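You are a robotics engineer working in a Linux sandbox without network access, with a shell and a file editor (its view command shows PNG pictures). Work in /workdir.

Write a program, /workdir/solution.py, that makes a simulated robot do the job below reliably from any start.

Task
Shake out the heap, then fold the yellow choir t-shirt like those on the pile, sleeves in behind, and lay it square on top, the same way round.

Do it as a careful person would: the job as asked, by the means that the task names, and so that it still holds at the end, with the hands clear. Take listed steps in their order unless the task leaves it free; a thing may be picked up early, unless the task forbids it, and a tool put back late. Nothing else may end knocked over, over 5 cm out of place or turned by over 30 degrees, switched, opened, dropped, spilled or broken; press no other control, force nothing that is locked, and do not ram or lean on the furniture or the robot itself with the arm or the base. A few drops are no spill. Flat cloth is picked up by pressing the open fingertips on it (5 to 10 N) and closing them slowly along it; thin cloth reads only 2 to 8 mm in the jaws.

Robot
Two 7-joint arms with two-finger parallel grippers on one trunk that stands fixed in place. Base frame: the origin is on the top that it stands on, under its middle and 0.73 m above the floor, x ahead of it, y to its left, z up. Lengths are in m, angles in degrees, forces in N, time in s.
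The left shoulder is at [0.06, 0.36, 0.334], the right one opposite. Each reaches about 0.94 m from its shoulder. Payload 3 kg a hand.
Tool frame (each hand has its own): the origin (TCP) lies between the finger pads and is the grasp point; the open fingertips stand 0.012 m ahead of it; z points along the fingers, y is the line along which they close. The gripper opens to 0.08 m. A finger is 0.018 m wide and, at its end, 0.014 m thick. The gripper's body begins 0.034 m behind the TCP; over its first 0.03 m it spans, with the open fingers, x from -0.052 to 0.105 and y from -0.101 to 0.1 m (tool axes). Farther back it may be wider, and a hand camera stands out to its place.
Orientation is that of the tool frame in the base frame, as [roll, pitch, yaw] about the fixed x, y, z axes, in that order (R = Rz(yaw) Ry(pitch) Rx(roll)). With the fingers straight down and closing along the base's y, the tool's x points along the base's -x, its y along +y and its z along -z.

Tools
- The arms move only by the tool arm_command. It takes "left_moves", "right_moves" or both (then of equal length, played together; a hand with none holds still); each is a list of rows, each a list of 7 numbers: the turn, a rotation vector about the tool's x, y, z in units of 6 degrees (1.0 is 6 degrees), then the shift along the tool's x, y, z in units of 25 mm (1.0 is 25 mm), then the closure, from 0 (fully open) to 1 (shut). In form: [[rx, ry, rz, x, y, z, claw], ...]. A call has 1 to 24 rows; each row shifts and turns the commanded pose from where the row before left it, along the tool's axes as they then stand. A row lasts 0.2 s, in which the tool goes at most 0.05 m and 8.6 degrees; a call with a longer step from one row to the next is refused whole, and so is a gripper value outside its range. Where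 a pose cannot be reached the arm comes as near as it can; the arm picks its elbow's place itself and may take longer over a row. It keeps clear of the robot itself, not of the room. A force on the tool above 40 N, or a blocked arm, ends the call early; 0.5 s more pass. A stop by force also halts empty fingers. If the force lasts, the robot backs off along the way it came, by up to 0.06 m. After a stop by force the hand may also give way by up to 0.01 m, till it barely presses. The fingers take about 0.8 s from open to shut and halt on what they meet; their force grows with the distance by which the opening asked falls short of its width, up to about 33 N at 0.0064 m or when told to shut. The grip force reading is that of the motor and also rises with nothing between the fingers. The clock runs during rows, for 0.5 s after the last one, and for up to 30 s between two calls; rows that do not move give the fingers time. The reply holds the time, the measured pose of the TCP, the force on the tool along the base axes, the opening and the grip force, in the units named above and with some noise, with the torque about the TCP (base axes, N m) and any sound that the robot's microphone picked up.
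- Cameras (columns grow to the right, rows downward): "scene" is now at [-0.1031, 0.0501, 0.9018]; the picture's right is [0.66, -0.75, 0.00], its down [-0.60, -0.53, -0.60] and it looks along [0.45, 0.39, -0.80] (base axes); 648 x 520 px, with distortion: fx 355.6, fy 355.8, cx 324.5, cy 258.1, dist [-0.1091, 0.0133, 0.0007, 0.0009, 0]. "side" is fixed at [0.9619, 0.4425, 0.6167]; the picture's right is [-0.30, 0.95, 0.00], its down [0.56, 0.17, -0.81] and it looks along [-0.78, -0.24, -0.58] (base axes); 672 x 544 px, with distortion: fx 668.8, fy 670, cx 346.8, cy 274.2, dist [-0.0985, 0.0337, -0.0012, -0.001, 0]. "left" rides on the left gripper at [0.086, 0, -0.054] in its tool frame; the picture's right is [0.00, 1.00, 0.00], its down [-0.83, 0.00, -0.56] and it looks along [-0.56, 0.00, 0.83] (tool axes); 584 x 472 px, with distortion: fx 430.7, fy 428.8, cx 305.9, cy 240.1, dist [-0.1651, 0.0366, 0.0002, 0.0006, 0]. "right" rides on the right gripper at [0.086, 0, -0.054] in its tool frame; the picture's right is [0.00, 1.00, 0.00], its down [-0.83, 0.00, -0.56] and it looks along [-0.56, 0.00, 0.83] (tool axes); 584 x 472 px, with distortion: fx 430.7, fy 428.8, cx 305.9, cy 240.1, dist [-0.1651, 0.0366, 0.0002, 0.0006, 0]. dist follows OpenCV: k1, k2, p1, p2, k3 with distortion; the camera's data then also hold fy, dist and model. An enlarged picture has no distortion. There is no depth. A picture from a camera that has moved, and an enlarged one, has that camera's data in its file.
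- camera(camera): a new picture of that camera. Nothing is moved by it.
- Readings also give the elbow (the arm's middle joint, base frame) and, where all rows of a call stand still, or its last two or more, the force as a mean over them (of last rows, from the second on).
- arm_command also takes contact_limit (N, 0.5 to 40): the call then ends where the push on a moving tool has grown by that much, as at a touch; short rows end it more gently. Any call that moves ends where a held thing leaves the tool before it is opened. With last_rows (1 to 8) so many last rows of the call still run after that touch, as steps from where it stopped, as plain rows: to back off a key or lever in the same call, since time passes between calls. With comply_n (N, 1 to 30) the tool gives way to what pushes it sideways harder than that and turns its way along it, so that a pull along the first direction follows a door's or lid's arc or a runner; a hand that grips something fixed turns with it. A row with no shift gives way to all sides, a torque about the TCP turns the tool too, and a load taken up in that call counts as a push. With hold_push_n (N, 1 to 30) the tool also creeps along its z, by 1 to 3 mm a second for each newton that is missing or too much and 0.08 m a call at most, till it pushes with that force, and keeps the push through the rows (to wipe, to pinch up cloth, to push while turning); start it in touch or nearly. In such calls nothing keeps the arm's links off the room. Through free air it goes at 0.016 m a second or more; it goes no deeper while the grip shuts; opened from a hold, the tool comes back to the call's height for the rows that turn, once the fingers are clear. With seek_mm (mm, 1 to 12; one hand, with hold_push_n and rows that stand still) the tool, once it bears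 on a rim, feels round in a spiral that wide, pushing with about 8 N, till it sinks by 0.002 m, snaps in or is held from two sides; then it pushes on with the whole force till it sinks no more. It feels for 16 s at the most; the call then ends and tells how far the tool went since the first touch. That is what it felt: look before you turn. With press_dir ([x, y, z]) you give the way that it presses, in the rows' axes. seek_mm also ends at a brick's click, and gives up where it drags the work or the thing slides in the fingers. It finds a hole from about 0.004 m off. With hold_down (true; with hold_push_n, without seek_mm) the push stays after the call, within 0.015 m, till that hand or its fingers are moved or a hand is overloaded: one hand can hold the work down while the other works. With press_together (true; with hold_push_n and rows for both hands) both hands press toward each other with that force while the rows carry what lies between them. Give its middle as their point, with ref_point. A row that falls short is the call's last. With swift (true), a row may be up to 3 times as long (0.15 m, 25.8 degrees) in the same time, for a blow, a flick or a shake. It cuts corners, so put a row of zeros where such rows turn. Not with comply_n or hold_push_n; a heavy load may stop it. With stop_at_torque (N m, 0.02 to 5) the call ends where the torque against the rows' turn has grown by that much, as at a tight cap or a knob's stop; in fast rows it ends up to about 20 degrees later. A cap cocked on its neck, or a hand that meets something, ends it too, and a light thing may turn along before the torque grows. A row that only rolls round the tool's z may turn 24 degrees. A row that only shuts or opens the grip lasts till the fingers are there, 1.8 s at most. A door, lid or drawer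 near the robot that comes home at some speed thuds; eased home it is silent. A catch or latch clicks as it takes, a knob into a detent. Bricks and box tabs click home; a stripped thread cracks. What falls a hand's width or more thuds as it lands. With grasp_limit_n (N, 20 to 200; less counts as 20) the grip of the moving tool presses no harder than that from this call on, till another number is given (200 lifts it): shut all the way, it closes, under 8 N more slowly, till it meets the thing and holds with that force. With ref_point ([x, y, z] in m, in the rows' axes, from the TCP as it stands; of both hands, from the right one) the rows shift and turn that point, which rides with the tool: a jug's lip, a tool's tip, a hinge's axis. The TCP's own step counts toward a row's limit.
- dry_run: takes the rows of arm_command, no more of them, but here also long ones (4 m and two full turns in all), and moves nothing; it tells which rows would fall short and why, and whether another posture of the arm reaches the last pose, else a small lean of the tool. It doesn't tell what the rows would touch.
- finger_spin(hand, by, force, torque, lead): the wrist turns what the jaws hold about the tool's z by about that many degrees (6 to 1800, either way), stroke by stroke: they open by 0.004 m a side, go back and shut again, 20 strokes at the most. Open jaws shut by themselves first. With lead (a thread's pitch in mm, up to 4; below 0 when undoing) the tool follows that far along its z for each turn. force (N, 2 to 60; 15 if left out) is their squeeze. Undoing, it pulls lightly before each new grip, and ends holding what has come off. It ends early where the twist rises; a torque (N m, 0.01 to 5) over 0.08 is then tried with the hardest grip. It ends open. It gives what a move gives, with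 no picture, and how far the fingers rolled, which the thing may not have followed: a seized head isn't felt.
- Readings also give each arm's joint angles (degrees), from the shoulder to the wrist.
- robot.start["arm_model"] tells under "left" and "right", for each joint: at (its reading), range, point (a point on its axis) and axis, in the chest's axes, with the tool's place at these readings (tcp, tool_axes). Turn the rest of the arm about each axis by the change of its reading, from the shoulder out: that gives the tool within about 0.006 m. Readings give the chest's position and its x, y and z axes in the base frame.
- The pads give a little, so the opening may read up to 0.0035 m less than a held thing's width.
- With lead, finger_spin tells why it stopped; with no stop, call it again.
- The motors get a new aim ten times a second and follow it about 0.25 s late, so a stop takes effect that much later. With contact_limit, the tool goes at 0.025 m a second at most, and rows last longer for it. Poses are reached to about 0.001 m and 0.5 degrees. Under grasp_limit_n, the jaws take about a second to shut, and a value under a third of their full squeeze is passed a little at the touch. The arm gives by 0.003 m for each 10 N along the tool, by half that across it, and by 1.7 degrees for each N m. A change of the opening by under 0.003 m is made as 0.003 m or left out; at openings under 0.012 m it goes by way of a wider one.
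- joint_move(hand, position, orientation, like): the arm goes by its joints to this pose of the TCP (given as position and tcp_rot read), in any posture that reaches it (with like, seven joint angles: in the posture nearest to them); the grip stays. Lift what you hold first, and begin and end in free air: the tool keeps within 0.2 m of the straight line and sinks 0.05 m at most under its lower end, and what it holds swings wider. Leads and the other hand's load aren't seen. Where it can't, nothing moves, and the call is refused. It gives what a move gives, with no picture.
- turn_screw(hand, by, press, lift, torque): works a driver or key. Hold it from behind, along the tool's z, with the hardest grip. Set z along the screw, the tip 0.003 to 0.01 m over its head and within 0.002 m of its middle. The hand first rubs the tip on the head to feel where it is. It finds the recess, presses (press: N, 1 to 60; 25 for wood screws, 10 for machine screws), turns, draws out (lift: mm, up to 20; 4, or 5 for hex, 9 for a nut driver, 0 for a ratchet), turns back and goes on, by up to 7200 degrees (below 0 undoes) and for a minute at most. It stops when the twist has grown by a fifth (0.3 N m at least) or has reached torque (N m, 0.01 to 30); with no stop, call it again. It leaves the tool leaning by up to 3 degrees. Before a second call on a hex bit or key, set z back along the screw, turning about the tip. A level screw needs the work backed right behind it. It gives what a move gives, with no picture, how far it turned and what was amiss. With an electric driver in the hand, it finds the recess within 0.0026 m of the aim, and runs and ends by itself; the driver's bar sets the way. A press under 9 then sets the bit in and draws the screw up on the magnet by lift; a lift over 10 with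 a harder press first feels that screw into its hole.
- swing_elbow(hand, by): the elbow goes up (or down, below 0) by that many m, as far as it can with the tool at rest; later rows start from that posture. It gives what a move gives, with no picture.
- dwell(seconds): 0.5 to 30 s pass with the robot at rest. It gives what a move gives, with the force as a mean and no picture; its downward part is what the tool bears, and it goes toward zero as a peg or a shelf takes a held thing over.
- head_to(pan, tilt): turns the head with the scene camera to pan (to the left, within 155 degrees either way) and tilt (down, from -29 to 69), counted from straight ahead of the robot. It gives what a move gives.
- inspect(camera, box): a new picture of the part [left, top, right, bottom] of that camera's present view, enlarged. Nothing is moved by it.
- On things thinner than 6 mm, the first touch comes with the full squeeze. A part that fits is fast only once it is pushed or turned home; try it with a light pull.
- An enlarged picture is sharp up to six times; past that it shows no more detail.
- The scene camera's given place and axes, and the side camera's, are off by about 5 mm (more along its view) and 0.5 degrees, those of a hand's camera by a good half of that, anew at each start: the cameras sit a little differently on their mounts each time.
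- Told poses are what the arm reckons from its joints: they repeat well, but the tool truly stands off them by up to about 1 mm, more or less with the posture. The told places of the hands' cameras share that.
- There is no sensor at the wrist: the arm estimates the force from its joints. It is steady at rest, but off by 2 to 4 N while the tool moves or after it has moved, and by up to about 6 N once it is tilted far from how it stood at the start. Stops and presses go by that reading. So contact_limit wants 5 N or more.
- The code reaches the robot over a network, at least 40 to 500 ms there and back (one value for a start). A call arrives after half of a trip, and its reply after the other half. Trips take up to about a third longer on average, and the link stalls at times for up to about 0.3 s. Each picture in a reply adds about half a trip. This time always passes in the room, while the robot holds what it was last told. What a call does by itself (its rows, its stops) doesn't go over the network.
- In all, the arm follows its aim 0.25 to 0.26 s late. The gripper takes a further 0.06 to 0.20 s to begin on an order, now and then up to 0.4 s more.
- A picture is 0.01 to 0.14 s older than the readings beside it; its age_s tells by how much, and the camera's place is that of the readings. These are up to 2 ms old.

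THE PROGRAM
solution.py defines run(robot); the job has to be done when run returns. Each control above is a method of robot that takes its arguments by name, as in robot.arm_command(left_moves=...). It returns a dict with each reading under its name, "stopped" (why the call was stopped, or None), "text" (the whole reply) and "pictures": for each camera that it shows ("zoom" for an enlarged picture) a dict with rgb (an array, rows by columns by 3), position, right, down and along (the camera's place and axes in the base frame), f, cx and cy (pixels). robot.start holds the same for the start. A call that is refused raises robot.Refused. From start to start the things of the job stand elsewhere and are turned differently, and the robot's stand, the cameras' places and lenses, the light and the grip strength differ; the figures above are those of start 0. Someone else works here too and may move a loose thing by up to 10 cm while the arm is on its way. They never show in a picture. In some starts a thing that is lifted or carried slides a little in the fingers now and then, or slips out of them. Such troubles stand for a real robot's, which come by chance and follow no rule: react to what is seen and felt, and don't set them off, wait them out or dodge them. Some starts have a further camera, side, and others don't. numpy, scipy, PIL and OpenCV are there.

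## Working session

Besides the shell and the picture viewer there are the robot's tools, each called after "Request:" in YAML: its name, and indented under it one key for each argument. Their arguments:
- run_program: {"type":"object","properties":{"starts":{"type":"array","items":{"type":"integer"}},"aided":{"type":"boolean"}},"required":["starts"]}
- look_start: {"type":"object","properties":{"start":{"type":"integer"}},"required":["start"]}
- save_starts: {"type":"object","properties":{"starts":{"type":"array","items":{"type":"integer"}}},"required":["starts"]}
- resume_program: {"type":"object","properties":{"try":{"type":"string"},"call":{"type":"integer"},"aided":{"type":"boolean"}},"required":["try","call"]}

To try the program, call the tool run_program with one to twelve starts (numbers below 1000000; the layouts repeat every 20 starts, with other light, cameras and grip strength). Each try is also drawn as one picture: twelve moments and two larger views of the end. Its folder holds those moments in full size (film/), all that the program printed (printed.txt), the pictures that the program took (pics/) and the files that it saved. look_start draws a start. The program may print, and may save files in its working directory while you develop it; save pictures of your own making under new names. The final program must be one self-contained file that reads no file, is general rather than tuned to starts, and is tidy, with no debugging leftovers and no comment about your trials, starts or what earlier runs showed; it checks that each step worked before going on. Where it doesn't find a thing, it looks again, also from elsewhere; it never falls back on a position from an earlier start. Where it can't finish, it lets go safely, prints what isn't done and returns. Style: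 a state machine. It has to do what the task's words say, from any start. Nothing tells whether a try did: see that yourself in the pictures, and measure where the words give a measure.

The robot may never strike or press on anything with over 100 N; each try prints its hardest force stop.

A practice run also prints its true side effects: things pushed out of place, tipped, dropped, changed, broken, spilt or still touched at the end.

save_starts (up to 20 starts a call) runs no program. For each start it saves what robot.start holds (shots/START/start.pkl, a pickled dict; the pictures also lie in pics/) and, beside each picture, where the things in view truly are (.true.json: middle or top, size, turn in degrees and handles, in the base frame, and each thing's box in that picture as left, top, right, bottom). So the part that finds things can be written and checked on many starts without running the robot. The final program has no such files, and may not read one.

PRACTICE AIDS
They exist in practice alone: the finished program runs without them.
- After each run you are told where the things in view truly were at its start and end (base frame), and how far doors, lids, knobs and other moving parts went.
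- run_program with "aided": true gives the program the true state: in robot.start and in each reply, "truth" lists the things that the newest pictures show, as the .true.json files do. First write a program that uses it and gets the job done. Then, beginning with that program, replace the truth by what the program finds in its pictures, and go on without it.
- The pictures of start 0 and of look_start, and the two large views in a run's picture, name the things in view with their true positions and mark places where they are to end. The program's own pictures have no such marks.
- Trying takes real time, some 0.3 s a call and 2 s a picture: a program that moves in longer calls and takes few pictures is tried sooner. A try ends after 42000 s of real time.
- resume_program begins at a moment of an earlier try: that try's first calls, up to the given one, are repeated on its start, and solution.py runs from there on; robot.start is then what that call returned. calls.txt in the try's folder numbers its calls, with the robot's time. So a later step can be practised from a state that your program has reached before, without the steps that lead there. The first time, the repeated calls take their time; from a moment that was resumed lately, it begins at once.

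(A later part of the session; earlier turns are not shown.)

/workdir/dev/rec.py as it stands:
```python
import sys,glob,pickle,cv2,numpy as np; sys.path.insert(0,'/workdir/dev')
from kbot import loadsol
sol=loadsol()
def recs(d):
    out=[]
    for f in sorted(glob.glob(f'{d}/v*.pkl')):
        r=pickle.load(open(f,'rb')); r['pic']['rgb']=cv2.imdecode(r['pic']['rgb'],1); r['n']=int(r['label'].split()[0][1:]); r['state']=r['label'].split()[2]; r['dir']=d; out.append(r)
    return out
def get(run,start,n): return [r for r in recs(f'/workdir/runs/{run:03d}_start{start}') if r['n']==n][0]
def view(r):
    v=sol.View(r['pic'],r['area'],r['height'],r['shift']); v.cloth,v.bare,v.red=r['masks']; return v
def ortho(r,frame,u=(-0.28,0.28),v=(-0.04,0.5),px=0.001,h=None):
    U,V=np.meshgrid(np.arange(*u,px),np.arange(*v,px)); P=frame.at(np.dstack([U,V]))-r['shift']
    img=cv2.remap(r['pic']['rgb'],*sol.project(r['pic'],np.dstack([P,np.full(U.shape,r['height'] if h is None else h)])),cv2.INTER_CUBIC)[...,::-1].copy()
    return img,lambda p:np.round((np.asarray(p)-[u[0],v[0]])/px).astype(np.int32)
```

```bash
cd /workdir; sed -n 800,1200p dev/sol.py
```

```text
        half = min(norm(arms.point(LEFT) - arms.point(RIGHT)) + 0.015, 0.47) / 2
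        edge, middle = self.table_edge, -0.18

        def both(*way):
            return {hand: [to((x, middle + side * width), z, yaw=YAW_MIDDLE[hand], lean=(0, 0))
                           for x, z, width in way] for hand, side in zip(HANDS, (1, -1))}

        arms.move(BRISK, **both((0.5, 0.42, half - 0.02), (edge + 0.055, 0.42, half)))
        arms.shake(1)
        way = both((edge + 0.075, 0.13, half), (edge - 0.095, 0.09, half))
        arms.move(left=way[LEFT] + [to((0.22, middle + half - 0.07), 0.06)],
                  right=way[RIGHT] + [to((0.36, middle - half - 0.04), 0.07)])
        arms.let_go([LEFT])
        arms.park([LEFT])
        return self.choose_holds

    def choose_holds(self):
        """Adds a shoulder or the other hem corner to the right hand's hold, where that serves."""
        arms = self.arms
        if not self.look():
            raise Trouble("the spread shirt is not to be seen")
        shoulders_show = self.fit_shirt() > 0.8 and self.view.area > 0.08
        if not shoulders_show and not self.hem_shaken and (pinch := self.other_hem_corner()):
            self.pinch(left=pinch)
            return self.lay_by_hem
        if (shoulders_show and self.within_reach(self.face)
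                or norm(self.shirt.local(arms.point(RIGHT)) - HEM_HOLD) > 0.11
                or self.seen(0.04, 0.18, -0.01, 0.08, band=0.014) < 0.6):
            arms.let_go([RIGHT])
            return self.assess
        pinch = self.shoulder_pinch()
        span = norm(np.r_[pinch.place, TOUCH_Z] - arms.point(RIGHT))
        self.holds = {LEFT: SHOULDER_HOLD,
                      RIGHT: np.array([HEM_HOLD[0], SHOULDER_HOLD[1] + min(span, 0.38)])}
        self.pinch(left=pinch)
        return self.lay_by_side

    @property
    def face(self):
        """The side of the shirt, as the sign of u, that the left hand needs to lay it print up."""
        return 1 if self.print_up else -1

    def within_reach(self, side):
        """Whether the left hand can take that shoulder and the right hand the other one."""
        return abs(wrapped(heading(side * self.shirt.across) - 84)) < 100

    def fit_shirt(self):
        """Finds how the shirt lies; tells how well its collar and shoulders are seen."""
        view = self.view
        middle = view.points[view.cloth].mean(0)
        whole = view.fit(SHIRT, middle, 0, 180, 0.12)
        yokes = [view.fit(YOKE, whole.at(YOKE.middle), whole.angle, 10, 0.03),
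                 view.fit(YOKE, middle, 0, 180, 0.22)]
        seen = [view.match(YOKE, yoke).mean() for yoke in yokes]
        best = int(seen[1] > seen[0] + 0.2)
        self.shirt = yokes[best] if seen[best] > 0.75 else whole
        chest = Frame(self.shirt.at((0, 0.14)), self.shirt.angle)
        self.print_up = print_place(view, chest, (0.08, 0.06)) is not None
        return seen[best]

    def seen(self, u0, u1, v0, v1, band):
        """How well the cloth's edge follows a stretch of the shirt's outline."""
        u, v = SHIRT.rim.T
        stretch = (u >= u0) & (u <= u1) & (v >= v0) & (v <= v1)
        return float(self.view.match(SHIRT, self.shirt, band)[stretch].mean())

    def shoulder_pinch(self):
        shirt = self.shirt
        outward = unit(np.array([0.47, -0.88]) @ shirt.axes)
        place = self.view.edge(shirt.at(SHOULDER_HOLD), outward) - 0.01 * outward
        return Pinch(self.on_table(place, -shirt.across), closing_along(shirt.across, -90), -outward)

    def other_hem_corner(self):
        """The pinch at a corner that stands out a hem's width from the right hand, or None."""
        held = self.arms.point(RIGHT)
        tip, inward = self.view.tip(np.array([0.95, 0.31]))
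        if not 0.21 < norm(np.r_[tip, TOUCH_Z] - held) < 0.305:
            return None
        return Pinch(self.on_table(tip + 0.013 * inward, inward), heading(tip - held[:2]) - 180,
                     inward, corner=True)

    def take_hem(self):
        """The right hand takes what is most like a hem corner."""
        view, shirt = self.view, self.shirt
        cloth = view.points[view.cloth]
        options = []
        for side in (-1, 1):
            corner = shirt.at((side * SIDE_U, HEM_V))
            outward = unit(np.array([side, 1]) @ shirt.axes)
            nearest = cloth[np.argmin(norm(cloth - corner))]
            tip, inward = view.tip(outward, nearest)
            if norm(tip - SHOULDER_OF[RIGHT]) > 0.25 and norm(tip - self.arms.point(RIGHT)[:2]) > 0.1:
                options.append((norm(tip - corner), tip, inward))
        miss, tip, inward = min(options, key=lambda option: option[0], default=(1, None, None))
        if miss > 0.08:
            tip, inward = view.tip(unit(cloth.mean(0) - self.arms.point(RIGHT)[:2]))
        self.arms.move(right=[to(self.arms.point(RIGHT), max(self.arms.point(RIGHT)[2], 0.15))])
        self.pinch(right=corner_pinch(RIGHT, self.on_table(tip, inward), inward))
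        return self.hang

    def lay_by_side(self):
        """Shakes the shirt by one side and lays it print up: outward, or inward, which turns it."""
        arms, flat = self.arms, self.flat_frame(slanted=self.print_up and self.lays > 0)

        def both(*way):
            return {hand: [to(flat.at((u + (u_hold - SHOULDER_HOLD[0]) * self.face, v_hold)),
                              z + (u_hold - SHOULDER_HOLD[0]) * (z > 0.1),
                              yaw=flat.angle + 90 + YAW_MIDDLE[hand], lean=(0, 0)) for u, z in way]
                    for hand, (u_hold, v_hold) in self.holds.items()}

        arms.move(BRISK, **both((0.06, 0.44)))
        if not self.lays:
            self.holds[RIGHT] = HEM_HOLD
            arms.move(right=both((0.06, 0.44))[RIGHT], contact_limit=6)
            self.holds[RIGHT] = np.array([HEM_HOLD[0], flat.local(arms.point(RIGHT))[1] - 0.002])
        arms.shake(1)
        if self.print_up:
            end = SHOULDER_HOLD[0] if self.lays else 0.1
            arms.move(**both((-0.205, 0.40), (-0.19, 0.30), (end - 0.148, 0.17), (end, 0.028)))
        else:
            arms.move(**both((0.25, 0.42), (0.27, 0.14), (0.14, 0.08), (-0.112, 0.04)))
        arms.let_go(HANDS)
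        return self.assess

    def take_shoulders(self):
        """Takes the shirt by both shoulders, unless the arms would be in each other's way there."""
        shirt = self.shirt
        left = self.face if self.within_reach(self.face) else -self.face
        line, neck = wrapped(heading(left * shirt.across), 90), shirt.at((0, 0.05))
        if (norm(neck - SHOULDER_OF[RIGHT]) < 0.34
                or neck[1] < np.interp(line, [-20, 70, 160, 184], [-0.1, -0.35, -0.35, -0.2])):
            return self.take_hem
        near = RIGHT if line < 90 else LEFT
        pinches = {}
        for hand, side, yaw in ((LEFT, left, line - 180), (RIGHT, -left, line)):
            outward = side * shirt.across
            rim = self.view.edge(shirt.at((side * 0.124, 0.049)), -shirt.along, 0.035)
            twist = 0.3 * abs(line - 90) if hand == near else REST_TWIST[hand]
            pinches[hand] = Pinch(self.on_table(rim + 0.012 * shirt.along, -outward), yaw,
                                  shirt.along, lean=parting(line) * outward, twist=twist)
        first = pinches[near]
        self.arms.transfer(near, to(first.place, HOVER_Z, yaw=first.yaw, lean=first.lean), first.twist)
        self.pinch(**pinches)
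        return self.lay_by_shoulders

    def carry(self, pace, way):
        """Moves both holds as one: each step gives their middle, height, line and wrists' leans."""
        half = norm((self.arms.point(LEFT) - self.arms.point(RIGHT))) / 2 + 0.001
        ways = {LEFT: [], RIGHT: []}
        for middle, z, line, *leans in way:
            hands = Frame(middle, line)
            for hand, side, lean in zip(HANDS, (1, -1), leans or (parting(line), -parting(line))):
                ways[hand].append(to(hands.at((0, side * half)), z, yaw=line - 90 - 90 * side,
                                     lean=lean * hands.along))
        self.arms.move(pace, **ways)

    def shake_out(self, line):
        """Lifts the shirt with both hands, turns it to that line and shakes it."""
        left, right = (self.arms.point(hand)[:2] for hand in HANDS)
        start, taken, high = (left + right) / 2, wrapped(heading(left - right), 90), (0.45, -0.15)
        self.carry(BRISK, [(start + (high - start) * k, min(0.1 + 0.9 * k, 0.55),
                            taken + (line - taken) * k) for k in np.linspace(0, 1, 6)])
        self.arms.shake(2)

    def lay_by_hem(self):
        """Shakes the shirt by its hem and lays it down collar first, which frees its shoulders."""
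        collar = np.array([self.table_edge - 0.135, self.flat_frame().origin[1] - 0.1])
        end = np.array([0.315, -0.325])
        self.shake_out(100)
        self.carry(STEADY, [(collar + (0.01, 0.01), 0.51, 135), (collar, 0.465, 145)]
                   + [(collar + (end - collar) * k, z, line) for k, z, line in (
                       (0.1, 0.405, 145), (0.5, 0.3, 138), (0.95, 0.17, 120), (1, 0.07, 118))])
        self.arms.let_go([LEFT])
        self.arms.park([LEFT])
        self.hem_shaken = True
        return self.choose_holds

    def lay_by_shoulders(self):
        """Shakes the shirt by its shoulders and lays it out, hem first."""
        flat = self.flat_frame()
        self.shake_out(70)
        self.carry(STEADY, [(flat.at((0.03, 0.36)), 0.45, 45, 0, 12),
                            (flat.at((0, 0.465)), 0.425, 26, 0, 17),
                            (flat.at((0, 0.44)), 0.365, 26, 3, 14),
                            (flat.at((0.015, 0.33)), 0.27, 28, 18, 5),
                            (flat.at((0.012, 0.16)), 0.13, 24, 20, 3),
                            (flat.at((0, 0.05)), 0.028, 13, 14, 0)])
        self.arms.let_go(HANDS)
        return self.assess

    def assess(self):
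        """Looks at the shirt on the table and chooses how to go on."""
        self.arms.park()
        if not self.look():
            return self.search
        view = self.view
        self.lays += 1
        if view.area < 0.04:
            return self.take_heap
        yoke = self.fit_shirt()
        if yoke < np.interp(view.area, [0.075, 0.085, 0.1, 0.11], [1, 0.75, 0.75, 0.55]) or self.lays > 6:
            return self.take_hem if view.area > 0.055 else self.take_heap
        shirt, flat = self.shirt, self.flat_frame()
        if (yoke < 0.75 or abs(wrapped(shirt.angle - flat.angle)) > 25
                or norm(shirt.at(SHIRT.middle) - flat.at(SHIRT.middle)) > 0.12
                or self.seen(-0.11, 0.07, 0.4, 0.5, band=0.035) < 0.75):
            return self.take_shoulders
        if self.print_up and view.seam(shirt, 1) > SEAM:
            return self.take_hem
        if self.print_up and view.seam(shirt, -1) < SEAM and self.lies_flat() and self.has_room():
            return self.halve
        return self.take_side

    def lies_flat(self):
        body = SHIRT.inside[(np.abs(SHIRT.inside[:, 0]) < 0.11) & (SHIRT.depth(SHIRT.inside) > 0.025)]
        body = self.shirt.at(body)
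        return (self.view.read(self.view.bare, body[body[:, 0] < self.table_edge - 0.01]).sum() <= 2
                and self.seen(-0.2, 0.2, 0.225, 0.25, band=0.033) > 0.85
                and self.seen(-0.1, 0.07, 0.4, 0.5, band=0.024) > 0.8)

    def has_room(self):
        """Whether the arms can take the middle of the shirt's sides without crowding each other."""
        near, far = self.shirt.at([(-SIDE_U, FOLD_V), (SIDE_U, FOLD_V)])
        return (self.shirt.angle > -81 and norm(near - SHOULDER_OF[RIGHT]) > 0.17
                and near[0] > 0.195 and far[0] < self.table_edge + 0.015)

    def take_side(self):
        """Takes the flat shirt again by its far shoulder and hem corner."""
        shirt = self.shirt
        outward = unit(shirt.across + shirt.along)
        tip, _ = self.view.tip(outward, shirt.at(HEM_HOLD), 0.08)
        hem = Pinch(self.on_table(tip - 0.014 * outward, -shirt.across),
                    closing_along(shirt.across, 90), -outward)
        shoulder = self.shoulder_pinch()
        self.holds = {LEFT: shirt.local(shoulder.place), RIGHT: shirt.local(hem.place)}
        self.arms.transfer(RIGHT, to(hem.place, HOVER_Z, yaw=hem.yaw))
        self.pinch(left=shoulder, right=hem)
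        return self.lay_by_side

    def halve(self):
        """Lifts the shirt by the middle of its sides and lays it down with its lower half behind."""
        arms, view, shirt = self.arms, self.view, self.shirt
        hem = np.mean([shirt.local(view.edge(shirt.at((u, HEM_V)), shirt.along))[1]
                       for u in (-0.1, -0.05, 0.0)])
        fold = 0.512 * hem
        pinches = {}
        for hand, side, yaw, slant in ((LEFT, 1, -180, 18), (RIGHT, -1, 0, 0)):
            outward = side * shirt.across
            place = view.edge(shirt.at((side * SIDE_U, fold)), outward) - 0.011 * outward
            pinches[hand] = Pinch(self.on_table(place, -outward), closing_along(shirt.along, yaw),
                                  -outward, lean=slant * shirt.across)
        self.pinch(**pinches)
        start = {hand: arms.point(hand)[:2] for hand in HANDS}
        half, middle = norm(start[LEFT] - start[RIGHT]) / 2, (start[LEFT] + start[RIGHT]) / 2
        end = np.array([self.table_edge - 0.05, min(-0.095, self.flat_frame().origin[1] - 0.135)])

        def both(*way):
            return {hand: [to(Frame(centre, angle).at((side * half, 0)), z, yaw=angle - side * 90,
                              lean=pinches[hand].lean * angle / shirt.angle)
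                           for centre, angle, z in way] for hand, side in zip(HANDS, (1, -1))}

        back = end - (0.22, 0)
        turn = [(middle + (back - middle) * k ** 2, shirt.angle * (1 - k), min(0.1 + k, 0.25))
                for k in (0, 0.15, 0.35, 0.55, 0.78, 1)]
        arms.move(**both(*turn, (end - (0.21, 0), 0, 0.215), (end - (0.12, 0), 0, 0.15),
                         (end, 0, 0.028)))
        arms.let_go(HANDS)
        self.shirt = Frame(end - (fold, 0), 0)
        return self.take_fold

    def take_fold(self):
        """Checks the halved shirt and the pile, and pinches all layers at the side fold's ends."""
        self.arms.park()
        if not self.look(0.007):
            return self.search
        length = self.fit_halved()
        view, shirt = self.view, self.shirt
        if abs(length - FOLD_V) > 0.023 or max(view.seam(shirt, side) for side in (-1, 1)) > SEAM:
            return self.take_heap
        pile, seen = find_pile(self.look_at_pile(PILE_TOP - 0.008), self.pile.origin,
                               self.pile.angle, 45, 0.12)
        if seen < 0.6:
            return self.survey
        self.pile = pile
        shoulder = shirt.local(view.edge(shirt.at((-0.1, 0.025)), -shirt.along))[1]
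        self.holds = {LEFT: np.array([-FOLD_U, length - 0.013]),
                      RIGHT: np.array([-FOLD_U, np.clip(shoulder + 0.02, 0.036, 0.06)])}
        self.pinch(left=Pinch(shirt.at(self.holds[LEFT]), shirt.angle - 180, np.zeros(2), 0.056, 2,
                              24 * shirt.along),
                   right=Pinch(shirt.at(self.holds[RIGHT]), shirt.angle + 180, shirt.along, 0.05, 4))
        self.holds = {hand: hold - (0, length / 2 + 0.003) for hand, hold in self.holds.items()}
        return self.stack

    def fit_halved(self):
        """Finds the halved shirt by its print and its fold; tells how long it is."""
        view = self.view
        notes = print_place(view, self.shirt, (0.2, 0.35))
        if notes is None:
            raise Trouble("the print does not show")
        chest, across = Frame(self.shirt.at(notes), 0), np.linspace(-0.1, 0.06, 9)
        rim = [chest.local(view.edge(chest.at((u, 0.08)), chest.along, 0.04))[1] for u in across]
        slope, fold = np.polyfit(across, rim, 1)
        chest = Frame(chest.origin, -np.degrees(np.arctan(slope)))
        cloth = chest.local(view.points[view.cloth])
        collar = cloth[np.abs(cloth[:, 0]) < FOLD_U, 1].min()
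        self.shirt = Frame(chest.at((0, collar)), chest.angle)
        return fold - collar

    def stack(self):
        """Lays the hanging shirt on the pile in an S, which folds both its sides behind."""
        arms, pile = self.arms, self.pile

        def both(*way):
            ways = {LEFT: [], RIGHT: []}
            for u, z in way:
                share = np.interp(u, [-0.074, 0.087], [0, 1])
                leans = {LEFT: (26 + 3 * share, 10 * share),
                         RIGHT: (-14 + 10 * share, -8 - 18 * share)}
                for hand, side in zip(HANDS, (-1, 1)):
                    ways[hand].append(to(pile.at((u, self.holds[hand][1])), PILE_TOP + z,
                                         yaw=pile.angle + side * 180, lean=leans[hand]))
            return ways

        arms.move(**{hand: [to(arms.point(hand), 0.38)] for hand in HANDS})
        arms.move(**both((-0.138, 0.33)))
        arms.move(SLOW, **both((-0.083, 0.23), (-0.018, 0.14), (0.032, 0.15), (0.09, 0.2)))
        arms.move(SLOW, **both((0.057, 0.135), (-0.003, 0.088), (-0.074, 0.028)))
        arms.let_go(HANDS)
        arms.move(**both((-0.088, 0.1)))
        return self.pat

    def pat(self):
        """Presses down the corner at which the two folds cross."""
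        arms, corner = self.arms, self.pile.at((0.062, 0.088))
        arms.park()
        arms.move(BRISK, left=[to(corner, PILE_TOP + 0.07, yaw=-90, lean=(0, 0), gap=0.014)])
        arms.move(left=[to(corner, PILE_TOP + 0.012)], contact_limit=8)
        arms.move(left=[to(corner, PILE_TOP + 0.1, gap=0.035)])
        return self.check

    def check(self):
        """Sees whether the shirt lies square on the pile, print up; else takes it off again."""
        view = self.look_at_pile(PILE_TOP + 0.005)
        view.keep_largest()
        over = np.abs(self.pile.local(view.points[view.cloth])) - PILE_HALF
        out = (over.max(1) > 0.018).sum() * CELL ** 2
        notes = print_place(view, self.pile, PILE_HALF)
        if out < 0.0001 and notes is not None and norm(notes - (0, 0.042)) < 0.025:
            self.arms.park([LEFT])
            self.done = True
            print("Done: the shirt lies folded on the pile.")
            return None
        return self.take_off if self.time_left > 250 else None

    def take_off(self):
        """Lifts a badly laid shirt off the pile."""
        place = self.pile.at((0, 0.04))
        self.arms.move(BRISK, left=[to(place, 0.17, yaw=-90, lean=levelled(LEFT, place, -90))])
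        if not self.grab(place, PILE_TOP + 0.06, PILE_TOP + 0.012):
            raise Trouble("the badly laid shirt was missed")
        self.arms.move(left=[to(place, 0.45, lean=(0, 0))])
        return self.hang

    def recover(self):
        """Goes on with the one hand that still carries the shirt, or puts it down and looks anew."""
        arms = self.arms
        if self.pile is None:
            return self.survey
        high = [hand for hand in HANDS if hand in arms.holding and arms.point(hand)[2] > 0.1]
        free = [hand for hand in HANDS if hand not in high[-1:]]
        arms.let_go(free)
        if not high:
            return self.assess
        arms.park(free)
        return self.hang

    def give_up(self):
        print("Not done: the shirt does not lie folded on the pile.")
        try:
            self.arms.let_go([hand for hand in HANDS if hand not in sorted(self.arms.holding)[:1]])
            for hand in list(self.arms.holding):
                self.arms.park([other for other in HANDS if other != hand])
                self.arms.move(**{hand: [to((0.38, -0.15), 0.5, lean=(0, 0)), to((0.38, -0.15), 0.08)]})
                self.arms.let_go([hand])
            self.arms.park()
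        except (Trouble, self.robot.Refused) as trouble:
            print(f"The hands could not be cleared: {trouble}")


def run(robot):
    Job(robot).run()
```

```bash
cd /workdir; ls dev; cat dev/wrap.py; cat dev/build.sh; cat dev/keval.py; cat dev/res.py dev/extra.py
```

```text
afeas.py
alphas.py
amap.py
build.sh
chk_assess.py
chk_half.py
cloth.py
clr.py
collide.py
draw.py
e1.py
e2.py
e3.py
e4.py
e5.py
e6.py
e7.py
elb.py
extra.py
free.py
halves.py
heaps
ink.py
jit.py
judge.py
kbot.py
keval.py
kin.py
kintest.py
lays.py
lg.py
lg.sh
lib0.py
lib1.py
m_scene0.png
m_scene1.png
m_side0.png
m_side1.png
matplotlib_free.py
mock.py
mock0.py
mrun.py
offs.py
pclear.py
pilemove.py
pileview.py
rec.py
render.py
replay.py
res.py
sheet.py
shifts.py
snaps.py
sol.py
sol_017.py
sol_018.py
sol_019.py
sol_020.py
sol_020pre.py
sopt.py
spr.py
st.py
survey2.py
tips.py
tips2.py
tops.py
tops2.py
tops3.py
trace.py
tw.py
v.png
v2.png
va.png
vb.png
vc.png
vis.py
wrap.py
zoom.py


# ================================================================ development wrapper
import time as _time, pickle as _pickle
_Q, _LOG, _VIEWS, _T0 = [], [], [], _time.time()
def _fmt(v):
    if isinstance(v, (np.ndarray, np.floating, float)): return str(np.round(v, 3).tolist())
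    return str(v)
def log(*a):
    _LOG.append(" ".join(map(_fmt, a))); open("log.txt", "w").write("\n".join(_LOG) + "\n")
class Proxy:
    def __init__(s, r): s.r, s.start, s.Refused, s.n, s.t, s.truth = r, r.start, r.Refused, 0, r.start["time_s"], None
    def __getattr__(s, name):
        def call(**k):
            rep = getattr(s.r, name)(**k); s.n += 1; s.t = rep.get("time_s", s.t)
            T = rep.get("truth") or []; T = T if isinstance(T, list) else T["things"]
            T = [t for t in T if t["name"].startswith("yellow")]
            if name in ("camera", "inspect"): s.truth = T[0] if T else None
            _Q.append((s.n, name, k, {a: b for a, b in rep.items() if a not in ("pictures", "truth")})); _pickle.dump(_Q, open("calls.pkl", "wb"))
            if name in ("arm_command", "joint_move", "swing_elbow"):
                hs = [h for h in HANDS if h + "_moves" in k or k.get("hand") == h]
                odd = [l[:170] for l in rep["text"].split("\n") if any(w in l for w in ("reach", "stopped", "leant", "thud", "touch", "slid"))]
                log(f"  #{s.n} t={s.t:.1f} r={_time.time()-_T0:.0f}", name[0], *[f"| {h[0]}{len(k.get(h+'_moves',''))} {np.round(rep[h+'_position'],3).tolist()} F{rep[h+'_contact_force']} g{rep[h+'_finger_gap']*1000:.1f} e{rep[h+'_elbow'][0]:.2f},{rep[h+'_elbow'][1]:.2f} q3={rep[h+'_joint angles'][2]:.0f}" for h in hs], *odd)
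            return rep
        return call
_init, _fit, _off = View.__init__, View.fit, View.offset_to
def _vinit(self, picture, area, height=0.003, shift=(0.0, 0.0)):
    _init(self, picture, area, height, shift)
    self.rec = dict(pic=picture, area=area, height=height, shift=np.array(shift), frames=[], marks=[], label=f"#{_P.n} {_P.t:.0f}s {_P.state}", truth=_P.truth, view=self)
    _VIEWS.append(self.rec)
def _vfit(self, outline, *a):
    f = _fit(self, outline, *a); self.rec["frames"].append(f.at(outline.ring)); outline in (YOKE, SHIRT) or log("    fit", f.origin, f.angle, "match", float(self.match(outline, f).mean())); return f
def _voff(self, close, *k):
    r = _off(self, close, *k); log("    offset", r[0], "agree", r[1]); close.rec["marks"].append(close.points.mean((0, 1)) + r[0]); return r
View.__init__, View.fit, View.offset_to = _vinit, _vfit, _voff
_count = [0]
def _dump():
    while _VIEWS:
        r = _VIEWS.pop(0); v = r.pop("view"); r["masks"] = (v.cloth, v.bare, v.red); r["pic"] = dict(r["pic"]); r["pic"]["rgb"] = cv2.imencode(".jpg", r["pic"]["rgb"], [1, 96])[1]
        _pickle.dump(r, open(f"v{_count[0]:03d}.pkl", "wb")); _count[0] += 1
class DevJob(Job):
    def step(self, state):
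        _P.state = state.__name__; log(f"== {state.__name__} after #{_P.n} t={_P.t:.1f} holding={sorted(self.arms.holding)}")
        if state.__name__ in ("pat", "check"): snap()
        if state.__name__ in STOP_AT: self.done = True; return None
        try: return state()
        except Exception as e:
            log("   TROUBLE", repr(e)); raise
        finally: _dump()
    def look(self, *a):
        r = super().look(*a); t = _P.truth
        log("    look", r, "area", float(self.view.area), "edge", self.table_edge, "shift", self.shift, *(("truth", t["own_corners"], "neck", t["neck"], "open", t["lies_open"]) if t else ())); return r
    def pinch(self, **p):
        for h, q in p.items(): log("    pinch", h, q.place, "yaw", float(q.yaw)); self.view.rec["marks"].append(q.place)
        return super().pinch(**p)
    def hanging_length(self, top):
        r = super().hanging_length(top); t = _P.truth; log("    length", r, *((t["own_corners"],) if t else ())); return r
    def seen(self, *a, **k):
        r = super().seen(*a, **k); log("    seen", a[:4], r); return r
    def fit_shirt(self):
        r = super().fit_shirt(); self.view.rec["frames"] = [self.shirt.at(SHIRT.ring)]; log("    yoke", float(r), self.shirt.origin, self.shirt.angle, "print_up", self.print_up, "red", int(self.view.red.sum()), "seams", self.view.seam(self.shirt, -1), self.view.seam(self.shirt, 1), "right at", self.shirt.local(self.arms.point(RIGHT))); return r
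SNAP_IN, SNAP_ROWS, SNAP_CAMS, _snaps = (), 24, ("side",), [0]
_play = Arms.play
def snap(cams=None):
    for c in cams or SNAP_CAMS:
        try: rgb = _P.camera(camera=c)["pictures"][c]["rgb"]
        except (_P.Refused, KeyError): continue
        cv2.imwrite(f"s{_snaps[0]:03d}_{_P.n}_{_P.state}_{c}.jpg", rgb[..., ::-1]); _snaps[0] += 1
        if _P.truth: log("    truth", _P.truth["own_corners"], _P.truth["neck"], "centre", _P.truth["centre"], "top", _P.truth.get("top_z"), "corners", _P.truth.get("corners"))
def _splay(self, paths, **o):
    if _P.state not in SNAP_IN or not self.holding: return _play(self, paths, **o)
    n = len(next(iter(paths.values()))); k = int(np.ceil(n / np.ceil(n / SNAP_ROWS)))
    for i in range(0, n, k):
        _play(self, {h: p[i:i + k] for h, p in paths.items()}, **o); snap()
Arms.play = _splay
_shake = Arms.shake
def _sshake(self, n):
    _shake(self, n)
    if _P.state in ("lay_by_shoulders", "lay_by_hem"): snap(("side",) if "side" in _P.start["pictures"] else ("scene",))
Arms.shake = _sshake
STOP_AT = ()
TIME_LIMIT = 600.0
def run(robot):
    global _P
    _P = Proxy(robot); _P.state = "start"
    job = DevJob(_P); job.run(); log("END done", job.done, "t", _P.t, "real", _time.time() - _T0)
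    return job
#!/bin/sh
cd /workdir; cat dev/sol.py dev/wrap.py "$@" > solution.py; python3 -c "import ast;ast.parse(open('/workdir/solution.py').read())"
from kbot import *
from multiprocessing import Pool
class FakeView:
    height=0.003; area=0.1; points=np.zeros((1,2)); cloth=np.array([True])
    def edge(self,p,o,span=0): return p
    def seam(self,*a): return 0
def one(n):
    sol=loadsol(); b=KBot(n); job=sol.Job(b); arms=job.arms; job.pile=sol.Frame(*pile_of(n)); job.table_edge=0.545; job.view=FakeView(); R={}
    arms.shake=lambda n:None; job.aimed=lambda p:p; job.close_up=lambda *a:None; job.look=lambda *a:True; job.seen=lambda *a,**k:1; job.fit_halved=lambda:0.232; sol.find_pile=lambda *a:(job.pile,1)
    def step(name,f):
        if PICK and not any(name.startswith(k) for k in PICK): return
        f(); R[name]=b.report()
    arms.park(); b.report(); flat=job.flat_frame(); sl=job.flat_frame(True); job.view.tip=lambda o,near=None,r=0:(near+0.013*o,0)
    for name,o,ang,up in (('A',(0.41,-0.03),-120,False),('A2',(0.36,-0.02),-100,False),('Aup',(0.37,-0.02),-111,True),('Aflat',flat.origin,-80,True),('Aflip',flat.origin,-74,False),('AC',(0.52,-0.28),164,True),('Afar',(0.46,-0.05),-132,False),('Anear',(0.28,-0.03),-64,True)):
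        job.shirt=sol.Frame(o,ang); job.print_up=up; step(name+'t',job.take_shoulders); step(name+'l',job.lay_by_shoulders); step(name+'p',arms.park)
    def hem(tip):
        arms.holding=set(); arms.transfer('right',sol.to((0.36,-0.455),0.07,yaw=90,lean=(0,0))); arms.holding={'right'}; b.report()
        job.view.tip=lambda o,near=None,r=0:(np.array(tip),sol.unit(np.array([-0.8,-0.4]))); p=job.other_hem_corner(); job.pinch(left=p)
    for k,tip in enumerate(((0.53,-0.22),(0.5,-0.19),(0.45,-0.17))):
        step(f'B{k}t',lambda:hem(tip)); step(f'B{k}l',job.lay_by_hem)
    job.view.tip=lambda o,near=None,r=0:(near+0.013*o,0); arms.holding=set(); arms.park(); b.report()
    job.holds={'left':sol.SHOULDER_HOLD,'right':sol.HEM_HOLD}; job.print_up=False; job.lays=0
    step('Sinward',job.lay_by_side); step('Spark1',arms.park); job.print_up=True; step('Sfirst',job.lay_by_side); step('Spark1b',arms.park); job.lays=1; job.shirt=sol.Frame(flat.at((-0.045,0)),-80); step('Ssideb',job.take_side); step('Soutb',job.lay_by_side); step('Spark1c',arms.park); job.shirt=sol.Frame(flat.at((0.028,0)),flat.angle)
    step('Sside',job.take_side); step('Soutward',job.lay_by_side); step('Spark2',arms.park)
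    job.shirt=sl; step('Sside2',job.take_side); step('Sout2',job.lay_by_side); step('Spark3',arms.park)
    for name,f,d,a in (('Hsl',sl,(0,0),0),('Hslin',sl,(-0.03,0),0),('Hsllow',sl,(0,0.03),0),('Hslt',sl,(0.0,0),-6),('Hslt2',sl,(-0.02,0),8),('Hflat',flat,(0,0),0),('Hflat3',flat,(0,0),4),('Hflatin',flat,(-0.03,0),4),('Hflatlow',flat,(0,0.035),0)):
        job.shirt=sol.Frame(f.at(d),f.angle+a)
        if not job.has_room(): name+='X'
        step(name,job.halve); step('P'+name,arms.park)
    job.shirt=sl
    step('Fhalve',job.halve); step('Ffold',job.take_fold); step('Fstack',job.stack); step('Fpat',job.pat); step('Fpark3',lambda:(job.look_at_pile(0),arms.park()))
    return n,R
PICK=sys.argv[2].split(',') if len(sys.argv)>2 else None
if __name__=='__main__':
    N=eval(sys.argv[1]) if len(sys.argv)>1 else range(20)
    with Pool(2) as p: R=p.map(one,N)
    for name in sorted({k for n,r in R for k in r},key=lambda k:min(list(r).index(k) for n,r in R if k in r)):
        Q=[(n,{name:r[name]}) for n,r in R if name in r]; print(f'{len(Q):2d}',end=' '); table(Q)
import os
def resume(robot, first, pile, shift, limit=90, **attrs):
    global _P, TIME_LIMIT
    TIME_LIMIT = limit
    _P = Proxy(robot); _P.state = "start"
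    job = DevJob(_P); job.pile = Frame(pile[:2], pile[2]); job.shift = np.array(shift); job.errors = [job.shift]; job.head = WORK_HEAD; job.table_edge = 0.545
    job.__dict__.update(attrs); job.survey = getattr(job, first); job.run(); log("END done", job.done, "t", _P.t, "real", _time.time() - _T0)
    return job
STOP_AT = ("recover", "take_heap", "take_hem", "take_side", "hang", "take_off", "search")
def zoom(job, point, half=70):
    pic = _P.camera(camera="scene")["pictures"]["scene"] if not hasattr(job, "box") else None
    if pic:
        c, r = project(pic, np.array([point])); c, r = int(c[0]), int(r[0]); job.box = [c - 100, r - 80, c + 100, r + 80]
    rgb = _P.inspect(camera="scene", box=job.box)["pictures"]["zoom"]["rgb"]
    cv2.imwrite(f"s{_snaps[0]:03d}_{_P.n}_zoom.jpg", rgb[..., ::-1]); _snaps[0] += 1
def run(robot):
    global _J
    def play(self, paths, **o):
        _play(self, paths, **o)
        if _P.state == "stack" or "hold_push_n" in o:
            snap(("left", "right"))
            if _P.state == "stack" and self.point(LEFT)[2] < 0.3:
                _J[0].turn_head(30, 58); zoom(_J[0], [0.3, 0.2, 0.08])
    Arms.play = play
    _J = []
    init = DevJob.__init__
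    DevJob.__init__ = lambda s, r: (init(s, r), _J.append(s))[0]
    resume(robot, "take_fold", (0.298, 0.225, 3.0), (0.006, -0.002), shirt=Frame((0.27, -0.105), 0))
```

```bash
cd /workdir; cat dev/kbot.py; cat dev/st.py; cat dev/chk_assess.py; for r in 019 020; do python dev/st.py $r; done 2>&1 | cut -c1-900
```

```text
import sys,os; os.environ['OPENBLAS_NUM_THREADS']='1'; sys.path.insert(0,'/workdir/dev')
from kin import *
import collide, json, importlib.util
class Refused(Exception): pass
class KBot:
    Refused=Refused
    def __init__(s,n=0):
        S=pickle.load(open(f'/workdir/shots/{n}/start.pkl','rb')); s.S=S
        s.arm={h:Arm(h,S) for h in ('left','right')}; s.cmd={h:list(a.fk(a.q)[:2]) for h,a in s.arm.items()}; s.t=0; s.reset(); s.start=s.rep(); s.start['arm_model']=S['arm_model']
    def reset(s): s.m=dict(meet=9,own=9,wall=9,shelf=9,err=0,rate=0,l3=0,r3=0,jm=0,q6=99); s.why={}
    def rep(s):
        r={'stopped':None,'time_s':s.t,'text':''}
        for h,a in s.arm.items():
            p,M=s.cmd[h]; r.update({h+'_position':p.tolist(),h+'_tcp_rot':Rot.from_matrix(M).as_euler('xyz',degrees=True).tolist(),h+'_finger_gap':0.018,h+'_contact_force':[0,0,0],h+'_joint angles':np.degrees(a.q).tolist(),h+'_elbow':a.fk(a.q)[2][3].tolist()})
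        return r
    def arm_command(s,left_moves=None,right_moves=None,**k):
        M={h:r for h,r in (('left',left_moves),('right',right_moves)) if r}; m=s.m
        for j in range(len(next(iter(M.values())))):
            s.t+=0.2
            for h,rows in M.items():
                r=np.array(rows[j]); p,R=s.cmd[h]; s.cmd[h]=[p+R@r[3:6]*0.025,R@Rot.from_rotvec(np.radians(r[:3]*6)).as_matrix()]
                a=s.arm[h]; q0=a.q; a.q,e,er,P=a.ik(*s.cmd[h]); m['err']=max(m['err'],e+er*0.002); m['rate']=max(m['rate'],np.degrees(abs(a.q-q0)).max())
                m['q6']=min(m['q6'],np.degrees(a.q[5])); w,sh=collide.room(a); m['wall']=min(m['wall'],w); m['shelf']=min(m['shelf'],sh); m['own']=min(m['own'],collide.own(a)[0]); m[h[0]+'3']=max(m[h[0]+'3'],np.degrees(a.q[2]),key=abs)
            d,w=collide.clearance(s.arm['left'],s.arm['right'])
            if d<m['meet']: m['meet']=d; s.why=w
        s.t+=0.7; return s.rep()
    def joint_move(s,hand,like,position,orientation):
        s.cmd[hand]=[np.array(position),Rot.from_euler('xyz',orientation,degrees=True).as_matrix()]; m=s.m
        a=s.arm[hand]; q0=a.q; q1=a.ik(*s.cmd[hand],q=np.radians(like),it=80)[0]; s.m['jm']+=1; s.t+=2.5
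        for u in np.linspace(0,1,12):
            a.q=q0+(q1-q0)*u; w,sh=collide.room(a); m['wall']=min(m['wall'],w); m['shelf']=min(m['shelf'],sh); m['own']=min(m['own'],collide.own(a)[0]); d,w=collide.clearance(s.arm['left'],s.arm['right'])
            if d<m['meet']: m['meet']=d; s.why=w
        if os.environ.get('V'): print(hand,np.round(like),np.degrees(q1).round())
        return s.rep()
    def head_to(s,**k): return s.rep()
    def report(s):
        r=dict(s.m,why=s.why); s.reset(); return r
def loadsol(path='/workdir/dev/sol.py'):
    sp=importlib.util.spec_from_file_location('sol',path); sol=importlib.util.module_from_spec(sp); sp.loader.exec_module(sol); return sol
def pile_of(n):
    p=[t for t in json.load(open(f'/workdir/shots/{n}/pics/000_scene.true.json'))['things'] if t['name'].startswith('folded')][0]; return p['centre'][:2],p['yaw']-90
def table(R):
    for name in R[0][1]:
        row=f'{name:9s}'
        for k,f in (('meet',min),('own',min),('wall',min),('shelf',min),('err',max),('rate',max),('l3',max),('r3',max)):
            v,n,w=f(((r[name][k],n,r[name]['why']) for n,r in R),key=lambda e:abs(e[0]) if k[1]=='3' else e[0]); row+=f" {k} {v*(1000 if k[1]!='3' and k!='rate' else 1):4.0f}@{n:<2d}"+(str(w).replace(' ','') if k=='meet' else '')
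        print(row,'jm',sum(r[name]['jm'] for n,r in R))
import pickle,re,sys,glob
for d in [x for a in sys.argv[1:] for x in sorted(glob.glob(f'/workdir/runs/{a}_start*' if '_' not in a else f'/workdir/runs/{a}'))]:
    C=pickle.load(open(d+'/calls.pkl','rb')); out=[]
    for l in open(d+'/log.txt'):
        m=re.match(r'== (\w+) after #(\d+) t=([\d.]+) holding=(.*)',l)
        if m:
            n=int(m[2]); c=[c for c in C if c[0]<=n and 'right_finger_gap' in c[3]]; g=''
            if c and m[1] in('lay_by_side','lay_by_shoulders','stack'):
                r=c[-1][3]; g='('+' '.join(f"{h[0]}{r[h+'_finger_gap']*1000:.1f}" for h in ('left','right') if h in m[4])+')'
            if m[1] not in('survey','take_second_corner','spread'): out.append(f"{m[1].replace('take_','')}#{n}{g}")
        if 'TROUBLE' in l: out.append('!!'+l.split('(',1)[1][:50].strip())
        if l.startswith('END'): out.append(l.strip())
    print('---',d.split('/')[-1]); print(' '.join(out))
import sys,re; sys.path.insert(0,'/workdir/dev')
from rec import *
from vis import top,tile,save
F=sol.Frame; ims=[];labs=[]; res=0.0018
px=lambda p:(int((0.14-p[1])/res),int((0.62-p[0])/res))
class A:
    holding=set()
    def point(s,h): return s.p[h]
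    def park(s,*a): pass
    def let_go(s,*a): pass
states=sys.argv[1].split(',')
for d in [x for a in sys.argv[2:] for x in sorted(glob.glob(f'/workdir/runs/{a}_start*' if '_' not in a else f'/workdir/runs/{a}'))]:
    C=pickle.load(open(d+'/calls.pkl','rb')); n=int(d.split('start')[-1])%20
    from kbot import pile_of
    for r in recs(d):
        if r['state'] not in states or r['area'][0][0]!=0.06: continue
        rd=[c for c in C if c[0]<=r['n'] and 'right_position' in c[3]][-1][3]
        job=sol.Job.__new__(sol.Job); job.view=v=view(r); job.arms=A(); job.arms.p={h:np.array(rd[h+'_position']) for h in sol.HANDS}
        job.look=lambda *a:True; job.lays=1; job.hem_shaken=False; job.table_edge=0.545; job.pile=F(*pile_of(n)); job.shirt=None
        P=[]; job.pinch=lambda **k:P.extend(k.values())
        nxt=getattr(job,r['state'])()
        im=top(r['pic'],0.08,0.62,-0.53,0.14,res=res,z=0.003,grid=False)
        if job.shirt: cv2.polylines(im,[np.array([px(p-r['shift']) for p in job.shirt.at(sol.SHIRT.ring)])],True,(0,255,255),1)
        for p in P: cv2.circle(im,px(p.place-r['shift']),5,(255,0,0),2)
        ims.append(im); labs.append(d[-2:]+f" #{r['n']} {nxt.__name__} a{v.area*1000:.0f}")
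save(tile(ims,5,labs))
--- 019_start22
heap#0 hang#9 hang#22 choose_holds#37 lay_by_side#42(l3.3 r2.1) assess#47 hem#51 hang#56 choose_holds#71 hem#73 hang#78 choose_holds#93 assess#95 shoulders#98 lay_by_shoulders#104(l5.1 r4.2) assess#110 side#114 lay_by_side#120(l4.2 r2.7) assess#124 side#128 lay_by_side#134(l2.1 r3.0) assess#138 halve#142 fold#151 stack#163(l8.4 r6.6) pat#169 check#175 !!'stopped in row 2 (left hand): the force on the to recover#180 assess#181 search#184 heap#187 search#190 heap#194 search#197 heap#201 search#204 heap#208 search#211 heap#215 search#218 heap#222 search#225 heap#229 search#232 heap#236 search#239 heap#243 search#246 heap#250 search#253 heap#257 search#260 heap#264 search#267 heap#271 search#274 END done False t 455.7 real 5571.724
--- 019_start25
heap#0 hang#9 hang#21 choose_holds#36 assess#38 shoulders#41 lay_by_shoulders#49(l3.0 r1.6) assess#55 hem#59 hang#64 choose_holds#79 lay_by_side#84(l2.1 r4.6) assess#89 hem#93 hang#98 choose_holds#113 lay_by_side#118(l2.1 r3.9) assess#123 hem#127 hang#132 choose_holds#147 lay_by_side#152(l3.0 r2.3) assess#157 shoulders#161 lay_by_shoulders#167(l2.3 r2.8) assess#173 side#177 lay_by_side#183(l3.2 r2.8) assess#187 side#191 lay_by_side#197(l3.5 r2.5) assess#201 halve#205 fold#214 heap#220 hang#228 END done False t 470.8 real 7284.871
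--- 019_start27
heap#0 hang#9 hang#22 choose_holds#37 lay_by_side#42(l1.9 r2.7) assess#47 hem#51 hang#56 choose_holds#71 lay_by_side#76(l3.4 r3.0) assess#81 hem#85 hang#90 choose_holds#105 hem#107 hang#112 choose_holds#127 lay_by_side#132(l2.7 r3.8) assess#137 shoulders#141 hem#141 hang#146 choose_holds#161 lay_by_side#166(l3.8 r2.7) assess#171 heap#175 hang#188 hang#200 choose_holds#215 assess#217 shoulders#220 hem#220 hang#226 END done False t 469.7 real 7766.968
--- 019_start33
heap#0 hang#9 hang#21 choose_holds#39 hem#41 hang#46 choose_holds#61 hem#63 hang#68 choose_holds#83 hem#85 hang#90 choose_holds#105 lay_by_side#110(l2.2 r2.6) assess#115 side#119 lay_by_side#125(l3.8 r3.2) assess#129 halve#133 !!'stopped in row 1 (right hand): the force on the t recover#140 assess#141 halve#145 fold#154 stack#166(l6.4 r7.0) pat#172 check#178 END done True t 316.5 real 5478.103
--- 019_start38
heap#0 hang#9 hang#21 choose_holds#36 assess#38 shoulders#41 lay_by_shoulders#48(l3.1 r2.3) assess#54 halve#58 fold#67 stack#79(l7.5 r7.8) pat#85 check#91 END done True t 181.8 real 3363.105
--- 019_start39
heap#0 hang#9 hang#21 choose_holds#36 assess#38 shoulders#41 lay_by_shoulders#48(l2.8 r2.4) assess#54 halve#58 fold#67 heap#73 hang#81 hang#93 choose_holds#108 assess#110 shoulders#113 lay_by_shoulders#119(l7.6 r4.2) assess#125 side#129 lay_by_side#135(l3.0 r6.2) assess#139 side#143 lay_by_side#149(l2.0 r3.2) assess#153 halve#157 !!'stopped in row 9 (left hand): the arm was blocked recover#164 hang#166 choose_holds#181 hem#183 hang#188 choose_holds#203 assess#205 shoulders#208 lay_by_shoulders#216(l2.8 r2.2) assess#222 halve#226 fold#238 heap#244 hang#252 hang#264 END done False t 461.7 real 7160.34
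--- 020_start20
heap#0 hang#9 hang#21 choose_holds#36 assess#38 shoulders#41 lay_by_shoulders#48(l3.5 r2.2) assess#54 halve#58 fold#67 stack#79(l6.6 r6.6) pat#85 check#91 END done True t 166.4 real 3375.411
--- 020_start24
heap#0 hang#9 hang#22 choose_holds#37 lay_by_hem#42 choose_holds#49 assess#51 hem#54 hang#59 choose_holds#74 assess#76 hem#79 hang#85 choose_holds#100 lay_by_hem#105 choose_holds#112 assess#114 hem#117 hang#122 choose_holds#137 assess#139 hem#142 hang#147 choose_holds#162 assess#164 shoulders#167 lay_by_shoulders#175(l2.4 r2.4) assess#181 hem#185 hang#190 choose_holds#205 assess#207 hem#210 hang#215 choose_holds#230 lay_by_hem#235 choose_holds#242 assess#244 shoulders#247 !!'the fingers found no hold') recover#262 assess#263 hem#267 hang#272 choose_holds#287 assess#289 shoulders#292 hem#292 hang#297 choose_holds#312 lay_by_hem#317 choose_holds#324 assess#326 hem#329 hang#334 END done False t 614.8 real 10055.562
--- 020_start29
heap#0 hang#9 hang#21 choose_holds#36 assess#38 shoulders#41 lay_by_shoulders#49(l2.5 r2.3) assess#55 halve#59 fold#71 stack#83(l4.8 r8.0) pat#89 check#95 END done True t 178.5 real 3553.192
--- 020_start30
heap#0 hang#9 hang#21 choose_holds#36 assess#38 hem#41 hang#47 choose_holds#62 lay_by_side#67(l3.1 r2.7) assess#72 halve#76 fold#85 stack#100(l6.4 r8.5) pat#106 check#112 off#115 hang#121 hang#133 choose_holds#148 assess#150 shoulders#153 lay_by_shoulders#159(l2.2 r2.9) assess#165 side#169 lay_by_side#175(l2.5 r2.7) assess#179 side#183 lay_by_side#189(l2.7 r2.4) assess#193 halve#197 fold#205 stack#217(l7.1 r7.4) pat#223 check#229 END done True t 423.1 real 7755.497
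--- 020_start32
heap#0 hang#9 hang#21 choose_holds#36 assess#38 shoulders#41 hem#41 hang#46 choose_holds#61 assess#63 hem#66 hang#71 choose_holds#86 assess#88 shoulders#91 lay_by_shoulders#98(l5.7 r5.4) assess#104 halve#108 fold#116 stack#128(l6.2 r7.8) pat#134 check#140 END done True t 258.4 real 5295.238
--- 020_start36
heap#0 hang#9 hang#21 choose_holds#36 assess#38 shoulders#41 lay_by_shoulders#47(l2.5 r3.9) assess#53 hem#57 hang#62 choose_holds#77 lay_by_hem#82 choose_holds#89 assess#91 hem#94 hang#99 choose_holds#114 assess#116 shoulders#119 lay_by_shoulders#125(l5.9 r2.5) assess#130 shoulders#134 lay_by_shoulders#140(l7.3 r2.8) assess#146 hem#150 hang#155 choose_holds#170 lay_by_side#175(l3.9 r3.9) assess#180 side#184 lay_by_side#190(l7.8 r4.5) assess#194 side#198 lay_by_side#204(l3.6 r3.6) assess#208 side#212 !!'there is no corner to take') recover#212 assess#213 side#214 !!'there is no corner to take') recover#214 assess#215 side#216 !!'there is no corner to take') recover#216 assess#217 side#218 !!'there is no corner to take') recover#218 assess#219 hem#220 hang#228 choose_holds#243 assess#245 shoulders#248 lay_by_shoulders#255(l2.8 r3.1) assess#261 halve#265 !!'stopped in row 6 (right hand): th
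```

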